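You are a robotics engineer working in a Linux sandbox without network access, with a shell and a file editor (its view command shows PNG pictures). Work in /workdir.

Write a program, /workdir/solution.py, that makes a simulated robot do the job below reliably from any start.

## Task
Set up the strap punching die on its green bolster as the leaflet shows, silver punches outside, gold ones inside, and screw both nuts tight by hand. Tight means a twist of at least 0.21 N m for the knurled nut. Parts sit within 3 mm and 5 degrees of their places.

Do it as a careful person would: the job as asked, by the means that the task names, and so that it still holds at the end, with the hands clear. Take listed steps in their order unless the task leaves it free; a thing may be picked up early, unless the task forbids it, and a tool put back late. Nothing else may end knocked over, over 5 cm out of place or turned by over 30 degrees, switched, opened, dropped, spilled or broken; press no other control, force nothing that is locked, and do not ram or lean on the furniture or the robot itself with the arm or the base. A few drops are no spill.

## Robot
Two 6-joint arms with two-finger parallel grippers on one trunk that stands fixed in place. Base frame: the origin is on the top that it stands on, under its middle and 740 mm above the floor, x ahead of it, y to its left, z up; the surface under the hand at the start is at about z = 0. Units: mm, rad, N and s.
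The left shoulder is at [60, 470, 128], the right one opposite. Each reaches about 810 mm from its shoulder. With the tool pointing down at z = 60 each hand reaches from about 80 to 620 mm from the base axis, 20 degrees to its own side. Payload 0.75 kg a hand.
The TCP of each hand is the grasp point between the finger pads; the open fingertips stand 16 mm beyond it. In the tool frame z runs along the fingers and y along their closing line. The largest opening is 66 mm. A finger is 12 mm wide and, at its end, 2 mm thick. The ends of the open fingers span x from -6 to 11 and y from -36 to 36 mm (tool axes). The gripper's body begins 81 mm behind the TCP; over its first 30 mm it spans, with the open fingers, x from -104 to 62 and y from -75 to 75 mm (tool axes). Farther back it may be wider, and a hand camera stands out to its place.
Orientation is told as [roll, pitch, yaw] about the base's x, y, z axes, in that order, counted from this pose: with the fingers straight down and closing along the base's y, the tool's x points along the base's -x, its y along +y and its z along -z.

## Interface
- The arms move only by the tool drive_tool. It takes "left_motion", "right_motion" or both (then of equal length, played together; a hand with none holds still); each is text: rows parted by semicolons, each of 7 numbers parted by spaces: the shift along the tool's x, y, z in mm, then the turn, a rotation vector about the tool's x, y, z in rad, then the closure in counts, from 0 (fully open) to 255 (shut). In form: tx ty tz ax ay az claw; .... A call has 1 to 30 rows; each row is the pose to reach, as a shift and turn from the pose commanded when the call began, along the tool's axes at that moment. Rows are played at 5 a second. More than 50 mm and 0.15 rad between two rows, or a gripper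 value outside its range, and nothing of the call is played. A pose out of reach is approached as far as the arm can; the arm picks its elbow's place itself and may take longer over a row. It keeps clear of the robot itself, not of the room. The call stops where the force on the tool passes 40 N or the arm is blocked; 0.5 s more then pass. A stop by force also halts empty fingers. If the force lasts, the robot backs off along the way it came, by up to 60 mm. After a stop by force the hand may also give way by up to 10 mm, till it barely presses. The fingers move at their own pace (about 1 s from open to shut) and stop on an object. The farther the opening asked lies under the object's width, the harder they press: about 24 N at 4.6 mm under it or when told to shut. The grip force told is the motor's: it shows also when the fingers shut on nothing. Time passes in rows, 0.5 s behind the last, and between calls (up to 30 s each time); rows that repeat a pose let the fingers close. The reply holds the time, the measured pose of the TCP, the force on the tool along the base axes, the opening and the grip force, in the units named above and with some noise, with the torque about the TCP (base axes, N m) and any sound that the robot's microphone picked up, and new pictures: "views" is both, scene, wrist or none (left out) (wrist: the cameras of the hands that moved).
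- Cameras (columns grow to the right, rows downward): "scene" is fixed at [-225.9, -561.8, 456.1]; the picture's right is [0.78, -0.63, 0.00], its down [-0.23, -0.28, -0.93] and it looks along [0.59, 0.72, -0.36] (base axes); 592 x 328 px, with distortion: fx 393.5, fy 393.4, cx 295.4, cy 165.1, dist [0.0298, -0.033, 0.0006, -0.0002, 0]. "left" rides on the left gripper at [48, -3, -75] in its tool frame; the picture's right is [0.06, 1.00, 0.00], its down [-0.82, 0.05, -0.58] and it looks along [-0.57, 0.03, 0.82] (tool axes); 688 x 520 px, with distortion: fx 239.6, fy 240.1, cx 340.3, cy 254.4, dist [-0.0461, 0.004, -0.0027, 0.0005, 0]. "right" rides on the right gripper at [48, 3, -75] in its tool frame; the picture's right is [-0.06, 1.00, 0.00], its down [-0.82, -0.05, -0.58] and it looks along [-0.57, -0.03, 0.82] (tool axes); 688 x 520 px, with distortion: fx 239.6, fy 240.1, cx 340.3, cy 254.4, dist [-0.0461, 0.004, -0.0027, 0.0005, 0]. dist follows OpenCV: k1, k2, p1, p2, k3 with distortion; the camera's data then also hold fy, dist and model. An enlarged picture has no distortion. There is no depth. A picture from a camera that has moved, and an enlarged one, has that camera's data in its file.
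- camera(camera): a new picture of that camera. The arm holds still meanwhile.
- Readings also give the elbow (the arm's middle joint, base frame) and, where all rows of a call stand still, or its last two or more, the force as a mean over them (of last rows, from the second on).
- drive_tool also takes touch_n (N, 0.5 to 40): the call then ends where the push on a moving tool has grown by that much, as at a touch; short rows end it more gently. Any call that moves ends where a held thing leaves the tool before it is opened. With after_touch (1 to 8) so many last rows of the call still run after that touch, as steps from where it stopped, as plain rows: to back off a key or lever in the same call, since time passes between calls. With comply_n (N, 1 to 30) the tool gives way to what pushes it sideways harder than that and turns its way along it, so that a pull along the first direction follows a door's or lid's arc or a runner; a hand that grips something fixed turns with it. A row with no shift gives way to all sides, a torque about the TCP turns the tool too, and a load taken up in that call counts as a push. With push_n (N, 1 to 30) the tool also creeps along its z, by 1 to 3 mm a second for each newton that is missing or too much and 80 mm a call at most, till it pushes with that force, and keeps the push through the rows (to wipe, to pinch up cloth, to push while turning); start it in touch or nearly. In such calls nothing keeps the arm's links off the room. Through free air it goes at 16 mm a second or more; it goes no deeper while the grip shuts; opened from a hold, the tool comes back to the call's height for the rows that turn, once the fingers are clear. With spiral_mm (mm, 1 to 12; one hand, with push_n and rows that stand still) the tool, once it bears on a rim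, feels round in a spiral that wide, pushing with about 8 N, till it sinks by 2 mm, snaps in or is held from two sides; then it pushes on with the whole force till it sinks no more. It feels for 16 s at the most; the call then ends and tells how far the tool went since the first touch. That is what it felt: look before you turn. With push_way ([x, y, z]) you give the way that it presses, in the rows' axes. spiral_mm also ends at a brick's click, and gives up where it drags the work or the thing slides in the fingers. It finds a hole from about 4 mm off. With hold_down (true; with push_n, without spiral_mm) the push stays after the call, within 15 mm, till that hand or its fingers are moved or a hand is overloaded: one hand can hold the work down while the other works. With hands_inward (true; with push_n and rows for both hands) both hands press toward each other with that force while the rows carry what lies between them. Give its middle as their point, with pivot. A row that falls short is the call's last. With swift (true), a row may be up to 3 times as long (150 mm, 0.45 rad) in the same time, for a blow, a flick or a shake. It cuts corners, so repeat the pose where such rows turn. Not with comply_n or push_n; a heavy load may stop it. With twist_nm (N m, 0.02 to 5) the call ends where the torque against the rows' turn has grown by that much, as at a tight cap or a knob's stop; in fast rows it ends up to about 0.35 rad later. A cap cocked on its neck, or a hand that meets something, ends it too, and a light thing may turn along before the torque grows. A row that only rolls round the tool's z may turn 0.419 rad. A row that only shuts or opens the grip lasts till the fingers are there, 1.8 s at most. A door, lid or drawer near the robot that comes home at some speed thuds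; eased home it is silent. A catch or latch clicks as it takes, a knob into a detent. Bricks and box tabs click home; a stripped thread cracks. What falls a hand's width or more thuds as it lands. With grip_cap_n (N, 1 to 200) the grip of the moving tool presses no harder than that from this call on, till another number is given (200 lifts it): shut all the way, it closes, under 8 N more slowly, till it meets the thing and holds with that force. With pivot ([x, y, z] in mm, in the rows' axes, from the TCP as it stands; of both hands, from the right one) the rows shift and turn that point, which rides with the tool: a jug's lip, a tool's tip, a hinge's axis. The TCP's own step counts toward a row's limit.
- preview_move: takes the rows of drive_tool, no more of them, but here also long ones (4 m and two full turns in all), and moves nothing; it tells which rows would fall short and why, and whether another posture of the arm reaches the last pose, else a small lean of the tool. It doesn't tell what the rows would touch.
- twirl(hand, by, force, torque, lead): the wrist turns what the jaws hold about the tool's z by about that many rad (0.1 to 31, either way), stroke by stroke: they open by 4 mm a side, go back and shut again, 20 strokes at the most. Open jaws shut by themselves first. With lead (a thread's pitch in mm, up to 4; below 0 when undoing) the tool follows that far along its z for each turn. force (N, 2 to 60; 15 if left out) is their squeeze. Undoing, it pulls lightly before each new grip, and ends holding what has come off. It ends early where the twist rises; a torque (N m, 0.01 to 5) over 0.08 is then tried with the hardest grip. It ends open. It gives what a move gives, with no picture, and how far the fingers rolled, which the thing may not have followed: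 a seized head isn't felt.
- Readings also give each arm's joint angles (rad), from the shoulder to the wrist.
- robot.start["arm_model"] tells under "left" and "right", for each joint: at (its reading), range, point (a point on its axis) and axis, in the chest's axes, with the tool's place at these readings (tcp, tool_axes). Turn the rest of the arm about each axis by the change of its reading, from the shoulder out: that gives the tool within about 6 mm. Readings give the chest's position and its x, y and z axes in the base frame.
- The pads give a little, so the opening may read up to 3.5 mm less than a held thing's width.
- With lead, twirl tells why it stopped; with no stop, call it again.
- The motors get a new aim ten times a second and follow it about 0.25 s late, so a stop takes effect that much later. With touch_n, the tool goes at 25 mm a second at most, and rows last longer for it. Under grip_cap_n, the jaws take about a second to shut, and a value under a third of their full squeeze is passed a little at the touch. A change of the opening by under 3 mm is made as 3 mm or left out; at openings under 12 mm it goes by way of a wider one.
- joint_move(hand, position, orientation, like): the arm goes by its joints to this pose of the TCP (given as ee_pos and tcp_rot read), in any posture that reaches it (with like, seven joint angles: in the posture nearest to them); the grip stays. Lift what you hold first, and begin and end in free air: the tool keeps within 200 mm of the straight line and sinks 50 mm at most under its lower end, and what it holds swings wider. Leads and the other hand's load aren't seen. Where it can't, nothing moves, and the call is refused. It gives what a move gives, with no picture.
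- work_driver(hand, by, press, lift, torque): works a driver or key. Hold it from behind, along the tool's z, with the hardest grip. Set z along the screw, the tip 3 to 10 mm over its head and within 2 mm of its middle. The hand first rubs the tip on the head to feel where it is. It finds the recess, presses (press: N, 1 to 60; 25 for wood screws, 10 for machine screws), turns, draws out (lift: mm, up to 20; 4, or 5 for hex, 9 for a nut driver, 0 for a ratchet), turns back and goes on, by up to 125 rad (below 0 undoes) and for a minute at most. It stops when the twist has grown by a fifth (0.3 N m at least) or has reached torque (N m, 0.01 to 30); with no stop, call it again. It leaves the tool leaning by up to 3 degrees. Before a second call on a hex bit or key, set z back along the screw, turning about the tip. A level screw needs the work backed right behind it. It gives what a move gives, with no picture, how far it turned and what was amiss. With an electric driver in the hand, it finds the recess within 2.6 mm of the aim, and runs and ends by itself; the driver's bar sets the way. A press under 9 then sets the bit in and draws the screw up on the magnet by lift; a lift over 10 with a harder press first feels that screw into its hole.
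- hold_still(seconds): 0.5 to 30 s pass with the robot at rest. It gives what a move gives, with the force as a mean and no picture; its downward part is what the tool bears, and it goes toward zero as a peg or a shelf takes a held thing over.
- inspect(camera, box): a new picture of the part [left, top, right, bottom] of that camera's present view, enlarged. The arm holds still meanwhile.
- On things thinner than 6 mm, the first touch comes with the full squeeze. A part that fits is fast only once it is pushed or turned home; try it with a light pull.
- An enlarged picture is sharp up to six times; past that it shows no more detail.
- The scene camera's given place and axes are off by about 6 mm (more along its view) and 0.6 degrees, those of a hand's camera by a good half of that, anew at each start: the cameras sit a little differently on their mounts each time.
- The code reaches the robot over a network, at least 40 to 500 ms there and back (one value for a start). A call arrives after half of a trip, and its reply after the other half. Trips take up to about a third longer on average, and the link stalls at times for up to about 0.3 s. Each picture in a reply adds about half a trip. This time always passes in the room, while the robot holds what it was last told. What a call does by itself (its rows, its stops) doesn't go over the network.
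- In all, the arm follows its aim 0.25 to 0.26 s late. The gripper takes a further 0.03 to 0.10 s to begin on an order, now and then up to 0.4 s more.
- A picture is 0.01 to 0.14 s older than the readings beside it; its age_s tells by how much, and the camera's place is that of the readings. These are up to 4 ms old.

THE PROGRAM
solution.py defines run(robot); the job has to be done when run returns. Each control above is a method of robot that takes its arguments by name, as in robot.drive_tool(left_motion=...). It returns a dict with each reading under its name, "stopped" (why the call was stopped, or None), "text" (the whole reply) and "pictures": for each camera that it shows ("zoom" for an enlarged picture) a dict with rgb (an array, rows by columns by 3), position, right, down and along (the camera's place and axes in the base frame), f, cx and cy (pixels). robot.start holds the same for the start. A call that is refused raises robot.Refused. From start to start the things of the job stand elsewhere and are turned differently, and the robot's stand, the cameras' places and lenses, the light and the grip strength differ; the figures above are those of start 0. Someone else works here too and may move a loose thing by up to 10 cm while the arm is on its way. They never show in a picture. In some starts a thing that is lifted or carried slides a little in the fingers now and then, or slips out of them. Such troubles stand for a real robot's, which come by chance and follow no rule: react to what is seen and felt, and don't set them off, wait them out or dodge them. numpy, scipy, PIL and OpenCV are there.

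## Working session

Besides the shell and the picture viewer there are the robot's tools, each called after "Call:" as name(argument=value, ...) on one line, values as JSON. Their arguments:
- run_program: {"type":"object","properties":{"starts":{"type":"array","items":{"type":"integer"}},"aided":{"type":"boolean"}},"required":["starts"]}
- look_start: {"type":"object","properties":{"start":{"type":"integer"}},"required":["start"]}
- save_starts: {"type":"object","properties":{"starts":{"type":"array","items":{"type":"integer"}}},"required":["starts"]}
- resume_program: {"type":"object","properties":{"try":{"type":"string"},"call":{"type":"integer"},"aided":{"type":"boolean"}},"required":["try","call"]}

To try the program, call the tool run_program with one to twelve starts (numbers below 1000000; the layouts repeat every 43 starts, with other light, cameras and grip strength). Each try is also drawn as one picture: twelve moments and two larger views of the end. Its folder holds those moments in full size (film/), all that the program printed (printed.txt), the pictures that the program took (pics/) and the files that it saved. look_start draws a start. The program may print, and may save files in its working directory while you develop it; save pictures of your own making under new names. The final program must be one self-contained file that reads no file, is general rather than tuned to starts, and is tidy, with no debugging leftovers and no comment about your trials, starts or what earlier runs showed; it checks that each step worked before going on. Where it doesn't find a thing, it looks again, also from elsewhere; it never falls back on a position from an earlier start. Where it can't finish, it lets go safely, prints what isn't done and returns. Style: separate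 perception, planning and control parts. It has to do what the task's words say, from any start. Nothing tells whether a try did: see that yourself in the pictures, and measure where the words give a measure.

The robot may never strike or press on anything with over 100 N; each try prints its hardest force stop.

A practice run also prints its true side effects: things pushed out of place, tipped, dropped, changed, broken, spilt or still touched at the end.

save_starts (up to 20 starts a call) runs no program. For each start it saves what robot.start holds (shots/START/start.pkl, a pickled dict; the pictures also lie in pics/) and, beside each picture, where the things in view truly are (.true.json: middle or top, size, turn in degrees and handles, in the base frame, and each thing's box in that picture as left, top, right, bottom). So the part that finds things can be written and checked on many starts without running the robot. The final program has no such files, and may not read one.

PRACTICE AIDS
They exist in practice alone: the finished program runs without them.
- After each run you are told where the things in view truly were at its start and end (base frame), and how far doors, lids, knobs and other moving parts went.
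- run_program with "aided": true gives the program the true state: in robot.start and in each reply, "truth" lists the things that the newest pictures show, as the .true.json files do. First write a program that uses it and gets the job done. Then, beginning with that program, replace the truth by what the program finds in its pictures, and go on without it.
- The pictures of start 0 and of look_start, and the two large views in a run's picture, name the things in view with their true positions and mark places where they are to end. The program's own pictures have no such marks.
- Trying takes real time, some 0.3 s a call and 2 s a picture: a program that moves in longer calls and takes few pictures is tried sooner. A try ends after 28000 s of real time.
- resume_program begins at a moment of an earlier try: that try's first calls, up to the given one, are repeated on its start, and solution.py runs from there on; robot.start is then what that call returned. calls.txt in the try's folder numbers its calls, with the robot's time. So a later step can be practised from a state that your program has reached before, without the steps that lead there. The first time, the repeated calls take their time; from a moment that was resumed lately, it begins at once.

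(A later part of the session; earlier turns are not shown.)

```bash
cd /workdir; cat src/a_geometry.py src/b_models.py
```

```text
"""Sets up the strap punching die with two arms, guided by the hand cameras.

Sections: geometry, models of the things, perception, planning, control, the job.
Lengths are in mm and angles in rad; a pose is a 4 x 4 matrix.
"""
import copy
import functools
import itertools
from dataclasses import dataclass, field

import cv2
import numpy as np
from numpy.linalg import inv, norm
from scipy.optimize import least_squares, linear_sum_assignment
from scipy.spatial.transform import Rotation

# ======================================================================================
# Geometry
# ======================================================================================

EX, EY, EZ = np.eye(3)
TOOL_DOWN = np.diag([-1.0, 1.0, -1.0])
HANDS = ("left", "right")


def pose(rotation=np.eye(3), position=(0, 0, 0)):
    result = np.eye(4)
    result[:3, :3], result[:3, 3] = rotation, position
    return result


def turn(vector):
    return cv2.Rodrigues(np.asarray(vector, float))[0]


def to_pose(six):
    """Pose from a shift and a rotation vector."""
    return pose(turn(six[3:]), six[:3])


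def to_six(frame):
    return np.r_[frame[:3, 3], Rotation.from_matrix(frame[:3, :3]).as_rotvec()]


def flat(x, y, yaw=0.0, z=0.0):
    """Pose of a thing that stands level."""
    return pose(turn(EZ * yaw), (x, y, z))


def shifted(frame, shift):
    return pose(frame[:3, :3], frame[:3, 3] + shift)


def apply(frame, points):
    return np.asarray(points, float) @ frame[:3, :3].T + frame[:3, 3]


def carried(frame):
    """Turns a small shift and turn, told in a frame, into the same motion told in the frame that holds it."""
    rotation, result = frame[:3, :3], np.zeros((6, 6))
    result[:3, :3] = result[3:, 3:] = rotation
    result[:3, 3:] = np.cross(frame[:3, 3], rotation.T).T
    return result


def unit(vectors):
    return vectors / (norm(vectors, axis=-1, keepdims=True) + 1e-12)


def wrap(angle, period=2 * np.pi):
    return (angle + period / 2) % period - period / 2


def yaw_of(frame):
    return np.arctan2(frame[1, 0], frame[0, 0])


def tilt_of(frame):
    return np.arccos(np.clip(frame[2, 2], -1, 1))


def tool_rotation(heading, lean=0.0):
    """Fingers down, the camera looking along the heading, the fingertips leaned that way."""
    return turn(EZ * heading) @ turn(-EY * lean) @ TOOL_DOWN


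class Kinematics:
    """One arm in its own angles: waist, upper arm's rise, elbow, forearm roll, wrist pitch, wrist roll."""

    FLANGE = np.array([[0.0, 0, 1], [0, 1, 0], [-1, 0, 0]])
    AXES = (EZ, -EY, EY, EX, EY, EX)

    def __init__(self, model, chest):
        points = np.array(model["point"])
        self.shoulder = points[1] + chest
        self.upper = norm(points[3] - points[1])
        self.fore = norm(points[5] - points[3])
        self.hand = norm(np.array(model["tcp"]) - points[5])
        self.links = (0, self.upper, self.fore, 0, 0, self.hand)
        self.roll_limit = model["range"][6][1]
        self.pitch_limit = model["range"][5][1]

    def chain(self, angles):
        """The tool's pose, and each joint's place and axis."""
        rotation, point, points, axes = np.eye(3), self.shoulder, [], []
        for axis, angle, link in zip(self.AXES, angles, self.links):
            points.append(point)
            axes.append(rotation @ axis)
            rotation = rotation @ turn(axis * angle)
            point = point + link * rotation[:, 0]
        return pose(rotation @ self.FLANGE, point), np.array(points), np.array(axes)

    def forward(self, angles):
        return self.chain(angles)[0]

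    def jacobian(self, angles, point):
        """Shift of a point that rides with the tool, and the tool's turn, for each joint."""
        _, points, axes = self.chain(angles)
        return np.vstack([np.cross(axes, point - points).T, axes.T])

    def wrist(self, tool):
        return tool[:3, 3] - self.hand * tool[:3, 2] - self.shoulder

    def inverse(self, tool):
        wrist = self.wrist(tool)
        reach = min(norm(wrist), self.upper + self.fore - 0.01)
        waist = np.arctan2(wrist[1], wrist[0])
        at_shoulder, at_wrist = (np.arccos(np.clip((a * a + reach * reach - b * b) / (2 * a * reach), -1, 1))
                                 for a, b in ((self.upper, self.fore), (self.fore, self.upper)))
        rise = np.arctan2(wrist[2], norm(wrist[:2])) + at_shoulder
        elbow = at_shoulder + at_wrist
        rest = (turn(EZ * waist) @ turn(EY * (elbow - rise))).T @ tool[:3, :3] @ self.FLANGE.T
        return np.array([waist, rise, elbow, np.arctan2(rest[1, 0], -rest[2, 0]),
                         np.arccos(np.clip(rest[0, 0], -1, 1)), np.arctan2(rest[0, 1], rest[0, 2])])
# ======================================================================================
# Models of the things
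# ======================================================================================


@dataclass(frozen=True)
class Prism:
    """An upright solid with a rounded rectangle for its plan; it may have a chamfer on top and a tapered point."""
    half_x: float
    half_y: float
    radius: float
    bottom: float
    top: float
    x: float = 0.0
    y: float = 0.0
    chamfer: float = 0.0
    taper: float = 0.0
    point: float = 0.0

    def inset(self, z):
        return (np.clip(z - self.top + self.chamfer, 0, self.chamfer)
                + np.interp(z, (self.bottom, self.bottom + self.point), (self.taper, 0)))

    def plan_distance(self, points):
        dx = np.abs(points[..., 0] - self.x) - (self.half_x - self.radius)
        dy = np.abs(points[..., 1] - self.y) - (self.half_y - self.radius)
        return np.hypot(np.maximum(dx, 0), np.maximum(dy, 0)) + np.minimum(np.maximum(dx, dy), 0) - self.radius

    def contains(self, points, margin=0.0):
        z = points[..., 2]
        return (self.plan_distance(points) + self.inset(z) < margin) & (z > self.bottom - margin) & (z < self.top + margin)

    def outline(self, z):
        """Points round the plan at height z, with their outward normals; corners are left out."""
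        if self.radius == self.half_x == self.half_y:
            count = int(np.clip(4 * self.radius, 24, 36))
            angles = (np.arange(count) + 0.5) * 2 * np.pi / count
            normals = np.c_[np.cos(angles), np.sin(angles), 0 * angles]
            return normals * (self.radius - self.inset(z)) + (self.x, self.y, z), normals
        points, normals = [], []
        for normal, along, depth, length in ((EX, EY, self.half_x, self.half_y), (EY, EX, self.half_y, self.half_x)):
            span = length - self.radius - 2
            steps = np.linspace(-span, span, int(np.clip(span / 1.8, 5, 36)))
            for side in (1, -1):
                points.append(side * depth * normal + steps[:, None] * along)
                normals.append(np.tile(side * normal, (len(steps), 1)))
        return np.vstack(points) + (self.x, self.y, z), np.vstack(normals)


def box(width, length, bottom, top, x=0.0, y=0.0, corner=0.0):
    return Prism(width / 2, length / 2, corner, bottom, top, x, y)


def rod(diameter, bottom, top, x=0.0, y=0.0, **bevels):
    return Prism(diameter / 2, diameter / 2, diameter / 2, bottom, top, x, y, **bevels)


@dataclass(frozen=True)
class Kind:
    """What a thing looks like. Its frame lies in the middle of its underside, y along its length."""
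    name: str
    colour: str
    solids: tuple
    holes: tuple = ()
    labels: tuple = ()

    @property
    def body(self):
        return self.solids[0]

    @property
    def is_round(self):
        return self.body.half_x == self.body.half_y

    @property
    def has_shank(self):
        return self.body.bottom > 10


BOLSTER_TOP, POCKET_FLOOR, PILLAR_Y, PILLAR_TOP, STUD_TOP = 22.0, 18.0, 88.0, 98.0, 114.5
PEG_HOLES = ((42.0, 40.0), (42.0, -40.0))
INNER_Y, OUTER_Y = 16.0, 48.0
STAND_TOP = 44.0
STAND_HOLES = tuple(itertools.product((-25.0, 25.0), (-44.0, 0.0, 44.0)))
SIDES = (1, -1)

BOLSTER = Kind(
    "bolster", "green",
    (box(110, 250, 0, BOLSTER_TOP, x=5, corner=8),
     *(rod(12, BOLSTER_TOP, PILLAR_TOP, y=side * PILLAR_Y) for side in SIDES),
     *(rod(8, PILLAR_TOP, STUD_TOP, y=side * PILLAR_Y) for side in SIDES)),
    (box(41.2, 131.2, POCKET_FLOOR, BOLSTER_TOP), *(rod(7.6, 8, BOLSTER_TOP, x, y) for x, y in PEG_HOLES)),
    (box(16.3, 110.3, BOLSTER_TOP, BOLSTER_TOP, x=-37),))
STAND = Kind("punch stand", "wood", (box(84, 132, 0, STAND_TOP),), tuple(rod(9, 5, STAND_TOP, x, y) for x, y in STAND_HOLES))
PAD = Kind("cutting pad", "white", (box(40, 130, 0, 12),))
PLATE = Kind(
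    "guide plate", "blue", (box(40, 208, 0, 12),),
    (*(rod(7.8, 0, 12, y=side * y) for side in SIDES for y in (INNER_Y, OUTER_Y)),
     *(rod(13.2, 0, 12, y=side * PILLAR_Y) for side in SIDES)))
BAR = Kind("striker bar", "black", (box(30, 208, 0, 10),),
           tuple(rod(13.2, 0, 10, y=side * PILLAR_Y) for side in SIDES))
BUSH = Kind("spacer bush", "gold", (rod(24, 0, 16),), (rod(13.2, 0, 16),))
SPRING = Kind("die spring", "red", (rod(25, 0, 40),), (rod(13.6, 0, 40),))
NUT = Kind("knurled nut", "silver", (rod(29.6, 3, 15), rod(15, 0, 3)), (rod(8.8, 0, 15),))
PEG = Kind("gauge peg", "gold", (rod(16, 14, 30, chamfer=1), rod(7, 0, 14, taper=1, point=1.5)))
GOLD_PUNCH = Kind("gold punch", "gold", (rod(14, 39, 57, chamfer=1), rod(8, 0, 39, taper=2.2, point=6)))
SILVER_PUNCH = Kind("silver punch", "silver", (rod(14, 39, 57, chamfer=1), rod(8, 0, 39, taper=1.5, point=6)))
PUNCHES = (GOLD_PUNCH, SILVER_PUNCH)


def depth_in_stand(kind):
    """The height of a peg's or punch's lower end when it hangs in the stand by its head."""
    return STAND_TOP - kind.body.bottom


@dataclass(eq=False)
class Thing:
    kind: Kind
    pose: np.ndarray

    @property
    def position(self):
        return self.pose[:3, 3]
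```

```bash
cd /workdir; cat src/c_vision.py
```

```text
# ======================================================================================
# Perception: pictures, and fitting a model's edges to them
# ======================================================================================


class View:
    """A picture of a hand's camera with the readings that go with it."""

    def __init__(self, picture, hand, angles, read_tool, opening):
        self.hand, self.angles, self.opening = hand, angles, opening
        self.rgb = picture["rgb"]
        self.focal = np.array([picture["f"], picture.get("fy", picture["f"])])
        self.centre = np.array([picture["cx"], picture["cy"]])
        self.distortion = np.array(picture.get("dist", np.zeros(5)), float)
        u, _, vt = np.linalg.svd(np.c_[picture["right"], picture["down"], picture["along"]])
        self.told_mount = inv(read_tool) @ pose(u @ vt, picture["position"])
        self.tool, self.mount = read_tool, self.told_mount
        self.tint = np.ones(3)

    def colours(self):
        return Colours(self, self.tint)

    @property
    def camera(self):
        return self.tool @ self.mount

    def pixels(self, points):
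        """Where points given in the camera's frame show."""
        x, y = (points[..., i] / np.maximum(points[..., 2], 1e-3) for i in (0, 1))
        k1, k2, p1, p2, _ = self.distortion
        r2 = np.minimum(x * x + y * y, 5)
        radial = 1 + k1 * r2 + k2 * r2 * r2
        return np.stack([x * radial + 2 * p1 * x * y + p2 * (r2 + 2 * x * x),
                         y * radial + p1 * (r2 + 2 * y * y) + 2 * p2 * x * y], -1) * self.focal + self.centre

    def project(self, points):
        return self.pixels(apply(inv(self.camera), points))

    def box_round(self, point):
        """The part of the picture, a third as wide, that has a point in its middle."""
        size = np.array(self.rgb.shape[1::-1])
        corner = np.clip(self.project(point) - size / 6, 0, size * 2 / 3)
        return np.r_[corner, corner + size / 3]

    def covers(self, pixels, margin=3):
        return np.all((pixels >= margin) & (pixels < np.array(self.rgb.shape[1::-1]) - 1 - margin), -1)

    def shows(self, points):
        """Which points of the room are in the picture and not behind a finger."""
        local = apply(inv(self.camera), points)
        return (local[..., 2] > 10) & self.covers(self.pixels(local)) & ~self.behind_fingers(local)

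    def behind_fingers(self, local, margin=1.2):
        """Sight lines are cut with the plane of the fingertips and held against the fingers' outline there."""
        eye = self.mount[:3, 3]
        points = apply(self.mount, local)

        def on_plane(p):
            return eye + (p - eye) * (FINGER_NEAR[2] - eye[2]) / np.maximum(p[..., 2:] - eye[2], 1e-3)

        hits, hidden = on_plane(points), np.zeros(local.shape[:-1], bool)
        for side in SIDES:
            corners = on_plane(finger_outline(side, self.opening))
            inside = np.ones_like(hidden)
            for start, end in zip(corners, corners[1:]):
                inside &= (hits - start) @ np.cross(EZ, unit(end - start)) * side < margin
            hidden |= inside
        return hidden


def sample(image, pixels, smooth=cv2.INTER_LINEAR):
    grid = np.clip(pixels, -9, 9999).reshape(-1, pixels.shape[-2], 2).astype(np.float32)
    values = cv2.remap(image, grid[..., 0], grid[..., 1], smooth, borderMode=cv2.BORDER_REPLICATE)
    return values.reshape(pixels.shape[:-1] + image.shape[2:])


FINGER_NEAR, FINGER_FAR = np.array([8.98, 0, 16.08]), np.array([-1.45, 0, 16.4])
PADS = np.array([3.0, 0, 9])


def finger_outline(side, opening):
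    """A finger's outline as its camera sees it: up its back, across its end, down its far edge."""
    near, far = FINGER_NEAR + EY * side * opening / 2, FINGER_FAR + EY * side * opening / 2
    return np.array([near + 40 * np.array([0.18, side * 0.494, -1]), near,
                     far, far + 50 * np.array([-0.367, side * 0.102, -1])])


@dataclass
class Edges:
    """Points on a model's edges. Polarity is 1 where it gets lighter along the normal, -1 darker, 0 unknown."""
    points: np.ndarray
    tangents: np.ndarray
    normals: np.ndarray
    polarity: np.ndarray

    @staticmethod
    def join(pieces):
        return Edges(*(np.concatenate([np.broadcast_to(piece[i], (len(piece[0]),) + shape) for piece in pieces])
                       for i, shape in enumerate(((3,), (3,), (3,), ()))))

    def only(self, keep):
        return Edges(self.points[keep], self.tangents[keep], self.normals[keep], self.polarity[keep])


def finger_edges(opening):
    pieces = []
    for side in SIDES:
        corners = finger_outline(side, opening)
        for start, end, count, normal in zip(corners, corners[1:], (22, 12, 26), (EX, -side * EY, -side * EY)):
            pieces.append((np.linspace(start, end, count + 4)[2:-2], unit(end - start), normal, 1))
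    return Edges.join(pieces)


def kind_edges(kind, eye):
    """The rims, holes and flanks of a thing that face an eye given in the thing's frame."""
    pieces = []

    def rim(prism, z, polarity, facing_only=False):
        points, normals = prism.outline(z)
        keep = np.sum(unit(eye - points) * normals, 1) > 0.12 if facing_only else slice(None)
        pieces.append((points[keep], np.cross(EZ, normals[keep]), normals[keep], polarity))

    for solid in kind.solids:
        others = [other for other in kind.solids if other is not solid]
        if not any(other.contains(np.array([solid.x, solid.y, solid.top + 1])) for other in others):
            rim(solid, solid.top, 0, eye[2] < solid.top)
            if solid.chamfer:
                rim(solid, solid.top - solid.chamfer, 0, True)
        if kind not in (BOLSTER, STAND):
            if not any(other.contains(np.array([solid.x, solid.y, solid.bottom - 1])) and other.radius > solid.radius
                       for other in others):
                rim(solid, solid.bottom, 0, eye[2] > solid.bottom)
        toward = eye[:2] - (solid.x, solid.y)
        if solid.radius == solid.half_x and norm(toward) > 2.5 * solid.radius:
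            heights = np.linspace(solid.bottom + solid.point + 2, solid.top - 2,
                                  int(np.clip((solid.top - solid.bottom) / 2, 6, 16)))
            for side in SIDES:
                angle = np.arctan2(toward[1], toward[0]) + side * np.arccos(solid.radius / norm(toward))
                normal = np.array([np.cos(angle), np.sin(angle), 0])
                pieces.append((normal * solid.radius + (solid.x, solid.y, 0) + heights[:, None] * EZ, EZ, normal, 0))
    for hole in kind.holes:
        rim(hole, hole.top, 1)
    for label in kind.labels:
        rim(label, label.top, -1)
    return Edges.join(pieces)


def in_sight(points, eye, things):
    """Which points no solid of the things hides from the eye."""
    steps = np.r_[1.0, np.arange(2.5, 135, 2.0)]
    rays = points[:, None] + unit(eye - points)[:, None] * steps[:, None]
    clear = np.ones(len(points), bool)
    for thing in things:
        local = apply(inv(thing.pose), rays)
        for solid in thing.kind.solids:
            clear &= ~solid.contains(local, -0.15).any(1)
    return clear


@dataclass
class Fit:
    """A fitted pose, what the picture tells of its six numbers, and how many of its edge points it shows."""
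    pose: np.ndarray
    information: np.ndarray
    found: int
    sought: int

    @property
    def support(self):
        return self.found / max(self.sought, 12)

    @property
    def merit(self):
        return self.found - 0.6 * (self.sought - self.found)


class EdgeScan:
    """The picture's contrast along the normals of a model's edges."""

    STEP = 0.5

    def __init__(self, view, in_camera, edges, reach):
        self.pixels = view.pixels(apply(in_camera, edges.points))

        def moved(change):
            return (view.pixels(apply(in_camera, edges.points + 0.01 * change)) - self.pixels) / 0.01

        along = unit(moved(edges.tangents))
        self.across = np.c_[along[:, 1], -along[:, 0]]
        self.across *= np.where(np.sum(moved(edges.normals) * self.across, 1) < 0, -1, 1)[:, None]
        by_shift = np.stack([np.sum(moved(axis) * self.across, 1) for axis in np.eye(3)], 1)
        self.jacobian = np.c_[by_shift, np.cross(edges.points, by_shift)]
        offsets = np.arange(-np.ceil(reach) - 1.5, np.ceil(reach) + 1.51, self.STEP)
        line = self.pixels[:, None] + self.across[:, None] * offsets[:, None]
        image = view.rgb.astype(np.float32)
        profile = sum(sample(image, line + along[:, None] * k, cv2.INTER_CUBIC) for k in (-1, 0, 1)) / 3
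        slope = (profile[:, 4:] - profile[:, :-4] + profile[:, 3:-1] - profile[:, 1:-3]) / 3
        grey = slope.mean(-1)
        self.offsets = offsets[2:-2]
        self.contrast = np.sqrt(grey ** 2 + 3 * np.sum((slope - grey[..., None]) ** 2, -1))
        self.contrast[grey * edges.polarity[:, None] < 0] = 0

    def peaks(self, reach):
        """For each point the offset of the likeliest edge, and whether there is one."""
        left, middle, right = self.contrast[:, :-2], self.contrast[:, 1:-1], self.contrast[:, 2:]
        is_peak = (middle >= left) & (middle >= right) & (middle > 2.5)
        best = np.argmax(np.sqrt(middle) * is_peak * np.exp(-0.5 * (self.offsets[1:-1] / reach) ** 2), 1)
        a, b, c, found = (values[np.arange(len(best)), best] for values in (left, middle, right, is_peak))
        return self.offsets[best + 1] + self.STEP / 2 * (a - c) / np.minimum(a - 2 * b + c, -1e-6), found

    def likeliest(self, spread):
        """The mix of the spread's columns that puts most edge points on contrast, by narrowing random draws."""
        gains = self.jacobian @ spread
        ridge = self.contrast / (self.contrast + 8)
        ridge = (ridge - 0.7 * cv2.blur(ridge, (13, 1))).astype(np.float32)
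        draws = np.random.default_rng(0)
        pool = draws.normal(size=(3000, spread.shape[1])) * 1.3
        width = np.percentile(norm(gains, axis=1), 80)
        for share in (0.3, 0.2, 0.12, 0.07, 0.04):
            evidence = cv2.GaussianBlur(ridge, (0, 1), max(0.6 * share * width / self.STEP, 0.8))
            columns = np.clip(np.rint((pool @ gains.T - self.offsets[0]) / self.STEP), 0, len(self.offsets) - 1)
            score = evidence[np.arange(len(gains)), columns.astype(int)].mean(1) - 0.002 * np.sum(pool ** 2, 1)
            best = pool[np.argsort(-score)[:30]]
            pool = np.vstack([best, np.repeat(best, 40, 0) + draws.normal(size=(1200, best.shape[1])) * share])
        return best[0]


def fit_edges(view, edges_at, guess, spread):
    """Moves a model from a guessed pose in the room, within a spread (6 x n, its own frame), onto the picture.

    edges_at(pose) gives the edges that show at a pose.
    """
    to_camera, mix, current = inv(view.camera), np.zeros(spread.shape[1]), guess
    fit = Fit(guess, np.zeros((6, 6)), 0, 0)
    edges = edges_at(current)
    if len(edges.points) < 8:
        return fit
    gains = norm(EdgeScan(view, to_camera @ current, edges, 1).jacobian @ spread, axis=1)
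    if np.percentile(gains, 80) > 0.7:
        mix = EdgeScan(view, to_camera @ current, edges, min(3 * gains.max(), 70) + 3).likeliest(spread)
    for step, reach in enumerate((3.0, 2.5, 2.0, 1.5, 1.5)):
        current = guess @ to_pose(spread @ mix)
        edges = edges_at(current) if step in (0, 2) else edges
        if len(edges.points) < 8:
            return fit
        scan = EdgeScan(view, to_camera @ current, edges, reach)
        offsets, found = scan.peaks(reach)
        weights = found / (1 + (offsets / (0.3 * reach)) ** 2) / 0.6 ** 2
        gains = scan.jacobian @ spread
        mix = mix + np.linalg.solve(gains.T * weights @ gains + np.eye(len(mix)), gains.T @ (weights * offsets) - mix)
    hits = found & (np.abs(offsets) < 0.8)
    return Fit(guess @ to_pose(spread @ mix), scan.jacobian.T * weights @ scan.jacobian, hits.sum(), len(hits))


def fit_thing(view, thing, spread, others=()):
    """Fits a thing to a picture; the other things only hide parts of it."""
    eye = view.camera[:3, 3]
    near = [other for other in others if other is not thing and norm(other.position - thing.position) < 260]

    def edges_at(frame):
        edges = kind_edges(thing.kind, apply(inv(frame), eye))
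        edges = edges.only(view.shows(apply(frame, edges.points)))
        return edges.only(in_sight(apply(frame, edges.points), eye, [Thing(thing.kind, frame), *near]))

    return fit_edges(view, edges_at, thing.pose, spread)


def spread_of(x=0.0, y=0.0, z=0.0, roll=0.0, pitch=0.0, yaw=0.0):
    sizes = np.array([x, y, z, roll, pitch, yaw])
    return np.diag(sizes)[:, sizes > 0]


def fit_in_hand(view, kind, hold, others=()):
    """Fits a held thing near its last hold, else where a slide or a swing between the pads would have put it."""
    def fit_from(guess):
        spread = carried(inv(guess) @ pose(position=PADS)) @ spread_of(1.3, 0.5, 1.3, 0.012, 0.03, 0.01)
        return fit_thing(view, Thing(kind, view.tool @ guess), spread, others)

    best = fit_from(hold)
    if best.support < 0.7:
        down = -view.tool[2, :3]
        wider = max((fit_from(pose(turn(EY * swing), PADS + slide * down) @ pose(position=-PADS) @ hold)
                     for swing in (0, 0.08, -0.08, 0.18, -0.18, 0.3, -0.3, 0.44, -0.44) for slide in (-3, 0.5, 4, 8)),
                    key=lambda fit: fit.merit)
        if wider.merit > best.merit + 0.15 * best.sought:
            best = fit_from(inv(view.tool) @ wider.pose)
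    return best
```

```bash
cd /workdir; cat src/d_colour.py src/e_calibration.py
```

```text
# ======================================================================================
# Perception: colours, and finding things on the table
# ======================================================================================

TABLE_X, TABLE_Y = (-20.0, 600.0), (-620.0, 620.0)


def table_grid(x_range, y_range, z, cell):
    xs, ys = np.arange(*x_range, cell), np.arange(*y_range, cell)
    return np.stack(np.meshgrid(xs, ys, [z], indexing="ij"), -1)[:, :, 0]


def table_tint(views):
    """The table's colour as one camera renders it, scaled to a mean of 1."""
    grid = table_grid((60, 480), (-560, 560), 0, 8)
    colours = np.vstack([sample(view.rgb, view.project(grid))[view.shows(grid)] for view in views]) + 1.0
    tints = colours / colours.mean(1, keepdims=True)
    tint = np.median(tints, 0)
    for width in (0.1, 0.05):
        tint = np.median(tints[norm(tints - tint, axis=1) < width], 0)
    return tint


def ramp(values, low, high):
    return np.clip((values - low) / (high - low), 0, 1)


class Colours:
    """For each colour name, how much each pixel of a view has it, from 0 to 1."""

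    def __init__(self, view, tint):
        image = cv2.GaussianBlur(view.rgb.astype(np.float32), (0, 0), 0.7) / tint.astype(np.float32)
        hue, _, value = cv2.split(cv2.cvtColor(image, cv2.COLOR_RGB2HSV))
        vivid = (value - image.min(-1)) / (value + 12)
        light = np.log(image.mean(-1) + 4)
        glare = ramp(view.rgb.max(-1).astype(np.float32), 240, 250) * ramp(vivid, 0.4, 0.3)
        plain = np.maximum(ramp(vivid, 0.2, 0.12), glare)
        lighter = light - self.table_light(view, light, vivid < 0.08)

        def hues(low, high):
            return ramp(np.abs(wrap(hue - (low + high) / 2, 360)), (high - low) / 2 + 3, (high - low) / 2 - 3)

        self.hue, self.vivid, self.lighter, self.glare = hue, vivid, lighter, glare
        self.maps = {
            "green": hues(130, 185) * ramp(vivid, 0.1, 0.18),
            "blue": hues(195, 245) * ramp(vivid, 0.2, 0.35),
            "red": hues(-20, 14) * ramp(vivid, 0.25, 0.4),
            "wood": hues(17, 40) * ramp(vivid, 0.2, 0.3),
            "gold": np.maximum(hues(33, 66) * ramp(vivid, 0.25, 0.4), 0.6 * glare),
            "white": plain * ramp(lighter, 0.08, 0.22),
            "black": ramp(vivid, 0.3, 0.2) * ramp(lighter, -0.2, -0.45),
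            "silver": ramp(lighter, -1.4, 0.3),
            "plain": plain,
            "table": ramp(vivid, 0.16, 0.1) * ramp(lighter, -0.6, -0.4) * ramp(lighter, 0.25, 0.15),
        }

    @staticmethod
    def table_light(view, light, grey):
        """The bare table's brightness across the picture, bridged over whatever lies on it."""
        small, grey = light[::6, ::6], grey[::6, ::6]
        grid = table_grid((0, 500), (-620, 620), 0, 5)
        columns, rows = np.rint(view.project(grid)[view.shows(grid)] / 6).astype(int).T
        on_table = np.zeros(small.shape, np.uint8)
        on_table[np.minimum(rows, len(small) - 1), np.minimum(columns, small.shape[1] - 1)] = 1
        usable = (cv2.morphologyEx(on_table, cv2.MORPH_CLOSE, np.ones((5, 5))) > 0) & grey & (small > 4)
        level = np.full_like(small, np.median(small[usable]) if usable.any() else 5)
        for width, blur in ((0.25, 16), (0.18, 10), (0.14, 8)):
            weights = (usable & (np.abs(small - level) < width)).astype(np.float32)
            level = ((cv2.GaussianBlur(small * weights, (0, 0), blur) + 1e-3 * level)
                     / (cv2.GaussianBlur(weights, (0, 0), blur) + 1e-3))
        return cv2.resize(level, light.shape[::-1])


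def colour_plan(views, colour, grid):
    """A colour's share at level points, over all views, the steep and near ones counting most; and which are seen."""
    total, weights = np.zeros(grid.shape[:2]), np.zeros(grid.shape[:2])
    for view in views:
        sight = view.camera[:3, 3] - grid
        weight = view.shows(grid) * (sight[..., 2] / norm(sight, axis=-1)) ** 6 / np.sum(sight ** 2, -1)
        total += weight * sample(view.colours.maps[colour], view.project(grid))
        weights += weight
    return (total / (weights + 1e-15)).astype(np.float32), (weights > 0).astype(np.float32)


def plan_matches(views, kind, count, x_range=TABLE_X, y_range=TABLE_Y, base=0.0, is_free=None):
    """Level poses at which a patch of the kind's colour and plan shows, the best first, with their scores."""
    body = kind.body
    cell = 1.5 if kind is NUT else 2.0 if kind.is_round else 3.0
    size = np.ceil((np.hypot(body.half_x + abs(body.x), body.half_y) + 20) / cell) * cell
    height = body.top if kind in (NUT, BOLSTER) else (body.bottom + body.top) / 2
    grid = table_grid(np.add(x_range, (-size, size)), np.add(y_range, (-size, size)), base + height, cell)
    colour, seen = colour_plan(views, kind.colour, grid)
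    patch = table_grid((-size, size + cell / 2), (-size, size + cell / 2), 0, cell)

    def share(values, mask):
        mask = mask.astype(np.float32) / mask.sum()
        part = cv2.filter2D(seen, -1, mask)
        return cv2.filter2D(values, -1, mask) / np.maximum(part, 1e-3), part

    scores, yaws = [], [0.0] if kind.is_round else np.radians(np.arange(-90, 90, 4))
    for yaw in yaws:
        local = apply(flat(0, 0, -yaw), patch)
        distance = body.plan_distance(local)
        holes = np.zeros(distance.shape, bool)
        for hole in kind.holes:
            holes |= (hole.plan_distance(local) < -1) & (hole.bottom == 0)
        gap = 3 + 0.2 * (body.top - body.bottom)
        inside, visible = share(colour, (distance < -1) & ~holes)
        score = inside - share(colour, holes if kind is NUT else (distance > gap) & (distance < gap + 8))[0]
        if kind is NUT:
            score = 1.5 * score * share(colour_plan(views, "plain", grid)[0], distance < -1)[0] ** 3
        scores.append(score * ramp(visible, 0.3, 0.9))
    best, which, matches = np.max(scores, 0), np.argmax(scores, 0), []
    if is_free:
        best *= is_free(grid)
    border = int(size / cell)
    best[:border], best[-border:], best[:, :border], best[:, -border:] = 0, 0, 0, 0
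    for _ in range(count):
        index = np.unravel_index(np.argmax(best), best.shape)
        if best[index] < 0.2:
            break
        frame = flat(*grid[index][:2], yaws[which[index]], base)
        matches.append((float(best[index]), frame))
        best[body.plan_distance(apply(inv(frame), grid)) < body.half_x] = 0
    return matches


def best_views(views, thing, count):
    """The views that show most of a thing, the nearest first."""
    points = apply(thing.pose, thing.kind.body.outline(thing.kind.body.top)[0])
    worth = [view.shows(points).mean() ** 3 * view.focal[0] / norm(view.camera[:3, 3] - points.mean(0)) ** 2
             for view in views]
    return [views[i] for i in np.argsort(worth)[::-1][:count] if worth[i] > 0.25 * max(worth) > 0]


def level_spread(kind, shift, turn_by=0.0):
    return spread_of(shift, shift, yaw=0 if kind.is_round else turn_by)


def find_things(views, kind, count, known, is_free):
    """Things of a kind that show in the views by colour, plan and edges, the surest first, with how sure it is."""
    found = []
    for score, frame in plan_matches(views, kind, count, is_free=is_free):
        thing = Thing(kind, frame)
        if any(overlap(thing, other) for other in known):
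            continue
        fits = [fit_thing(view, thing, level_spread(kind, 2.5, 0.035), known) for view in best_views(views, thing, 3)]
        if fits:
            thing.pose = max(fits, key=lambda fit: fit.found).pose
            found.append((np.sqrt(min(score, 0.8) / 0.8) * np.mean([fit.support for fit in fits]), thing))
    return sorted(found, key=lambda pair: -pair[0])


def overlap(thing, other):
    """Whether the middle of a thing lies within the plan of another that stands as high."""
    middle = apply(inv(other.pose) @ thing.pose, (0, 0, (thing.kind.body.bottom + thing.kind.body.top) / 2))
    return bool(other.kind.body.plan_distance(middle) < 2 and thing.position[2] < other.position[2] + other.kind.body.top - 3)


def head_colour(views, thing, colour):
    """How much of a colour a thing's body shows, glare left aside."""
    total = weight = 0.0
    for view in views:
        points = apply(thing.pose, surface_points(thing.kind.body, 2.0)[None] * (0.6, 0.6, 1))
        pixels = view.project(points)
        usable = view.shows(points) * (1 - sample(view.colours.glare, pixels))
        total += np.sum(usable * sample(view.colours.maps[colour], pixels))
        weight += usable.sum()
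    return total / (weight + 1e-6)


def stand_contents(views, stand, kinds):
    """Deals the wanted pegs and punches to the stand's holes by the colour and shape of the heads that show."""
    things, scores = [], []
    for x, y in STAND_HOLES:
        options = {kind: Thing(kind, stand.pose @ flat(x, y, 0, depth_in_stand(kind))) for kind in (PEG, *PUNCHES)}
        near = best_views(views, options[GOLD_PUNCH], 4)
        gold = ramp(head_colour(near, options[GOLD_PUNCH], "gold"), 0.2, 0.6)
        worth = {kind: sum(fit_thing(view, thing, level_spread(kind, 1.5), [stand]).support for view in near) / 4
                 + (1 - gold if kind is SILVER_PUNCH else gold) for kind, thing in options.items()}
        trace("slot", gold=gold, worth=np.array(list(worth.values())), at=options[PEG].position)
        things.append([options[kind] for kind in kinds])
        scores.append([worth[kind] for kind in kinds])
    return [things[hole][column] for hole, column in zip(*linear_sum_assignment(np.array(scores), maximize=True))]


def take_inventory(views, wanted, known, ruled_out, is_free):
    """Finds the stand and the wanted kinds; places that a close look has ruled out come last."""
    found = []
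    for kind in (STAND, PLATE, PAD, BAR, SPRING, BUSH, NUT):
        count = 1 if kind is STAND else wanted.count(kind)
        candidates = find_things(views, kind, count + 5, known + found, is_free) if count else []
        trace("found", kind=kind.name, scores=[(round(float(score), 2), *map(int, thing.position[:2])) for score, thing in candidates[:count + 2]])
        candidates.sort(key=lambda pair: any(other.kind is kind and overlap(pair[1], other) for other in ruled_out))
        found += [thing for score, thing in candidates[:count] if score > (0.25 if kind is NUT else 0.45)]
        if kind is STAND and found:
            found += stand_contents(views, found[0], [each for each in wanted if each.has_shank])
    return found
# ======================================================================================
# Perception: where the hands and their cameras truly are
# ======================================================================================


class Calibration:
    """Each arm's joint offsets and camera mount, and the bolster's place, from pictures of bolster and fingers."""

    EXPECTED = np.array([0.02, 0.012, 0.012, 0.05, 0.03, 0.04, 4, 3, 4, 0.006, 0.006, 0.006])
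    UNMODELLED = np.array([0.4, 0.4, 0.4, 0.0015, 0.0015, 0.0015])
    CAMERA = pose(position=(48, 0, -75))

    def __init__(self, kinematics):
        self.kinematics = kinematics
        self.values = np.zeros(3 + 2 * 12)
        self.finger_fits, self.bolster_fits = {}, {}

    @property
    def bolster(self):
        return flat(*self.values[:3])

    def arm_values(self, hand, values=None):
        start = 3 + 12 * HANDS.index(hand)
        return (self.values if values is None else values)[start:start + 12]

    def offsets(self, hand):
        return self.arm_values(hand)[:6]

    def mount_error(self, hand, values=None):
        return self.CAMERA @ to_pose(self.arm_values(hand, values)[6:]) @ inv(self.CAMERA)

    def poses(self, view, values=None):
        tool = self.kinematics[view.hand].forward(view.angles + self.arm_values(view.hand, values)[:6])
        return tool, self.mount_error(view.hand, values) @ view.told_mount

    def correct(self, view):
        view.tool, view.mount = self.poses(view)
        return view

    def add_fingers(self, views):
        """The open fingers stand out best in the lighter values of several pictures."""
        view = copy.copy(views[0])
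        view.rgb = np.percentile([each.rgb for each in views], 70, axis=0)
        view.tool, view.mount = np.eye(4), view.told_mount
        edges = finger_edges(view.opening)
        fit = fit_edges(view, lambda _: edges, np.eye(4), spread_of(4, 4, 6, 0.003, 0.003, 0.003))
        fit = fit_edges(view, lambda _: edges, fit.pose, spread_of(1, 1, 2, 0.01, 0.01, 0.01))
        if fit.support > 0.7:
            self.finger_fits[view.hand] = (fit.pose, self.weights(fit, np.array([0.3, 0.2, 0.3] + [0.002] * 3)))
            self.arm_values(view.hand)[6:] = to_six(inv(self.CAMERA) @ inv(fit.pose) @ self.CAMERA)
        return fit

    def add_bolster(self, view, fit):
        self.bolster_fits[view] = (inv(view.camera) @ fit.pose, self.weights(fit, self.UNMODELLED))

    @staticmethod
    def weights(fit, noise):
        return inv(np.linalg.cholesky(inv(fit.information + 1e-6 * np.eye(6)) + np.diag(noise ** 2)))

    def misfits(self, values):
        bolster = flat(*values[:3])
        result = [weights @ to_six(self.mount_error(hand, values) @ seen)
                  for hand, (seen, weights) in self.finger_fits.items()]
        for view, (seen, weights) in self.bolster_fits.items():
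            tool, mount = self.poses(view, values)
            result.append(weights @ to_six(inv(tool @ mount @ seen) @ bolster))
        return np.concatenate(result + [values[3:] / np.tile(self.EXPECTED, 2)])

    def solve(self):
        if not self.values[:3].any():
            view, (seen, _) = next(iter(self.bolster_fits.items()))
            first = view.camera @ seen
            self.values[:3] = *first[:2, 3], yaw_of(first)
        scale = np.r_[5, 5, 0.02, self.EXPECTED, self.EXPECTED]
        for loss in ("soft_l1", "cauchy"):
            self.values = least_squares(self.misfits, self.values, loss=loss, f_scale=2.0, x_scale=scale,
                                        max_nfev=25).x


def calibrate_on_bolster(calibration, views):
    """Fits the bolster in every view that shows enough of it, first by its colour, then from the solution."""
    for view in views:
        if view in calibration.bolster_fits:
            continue
        calibration.correct(view)
        matches = plan_matches([view], BOLSTER, 1, (150, 470), (-350, 350))
        if matches and matches[0][0] > 0.5:
            thing = Thing(BOLSTER, matches[0][1])
            thing.pose = fit_thing(view, thing, spread_of(4, 4, 8, 0.04, 0.04, 0.025)).pose
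            fit = fit_thing(view, thing, spread_of(1.5, 1.5, 3, 0.02, 0.02, 0.01))
            if fit.support > 0.75 and fit.found > 150:
                calibration.add_bolster(view, fit)
    if not calibration.bolster_fits:
        return False
    calibration.solve()
    for size in (2.0, 1.0):
        for view in views:
            fit = fit_thing(calibration.correct(view), Thing(BOLSTER, calibration.bolster),
                            size * spread_of(1.5, 1.5, 1.5, 0.006, 0.006, 0.006))
            calibration.bolster_fits.pop(view, None)
            if fit.support > 0.7 and fit.found > 100:
                calibration.add_bolster(view, fit)
        calibration.solve()
    for view in views:
        calibration.correct(view)
    return bool(calibration.bolster_fits)
```

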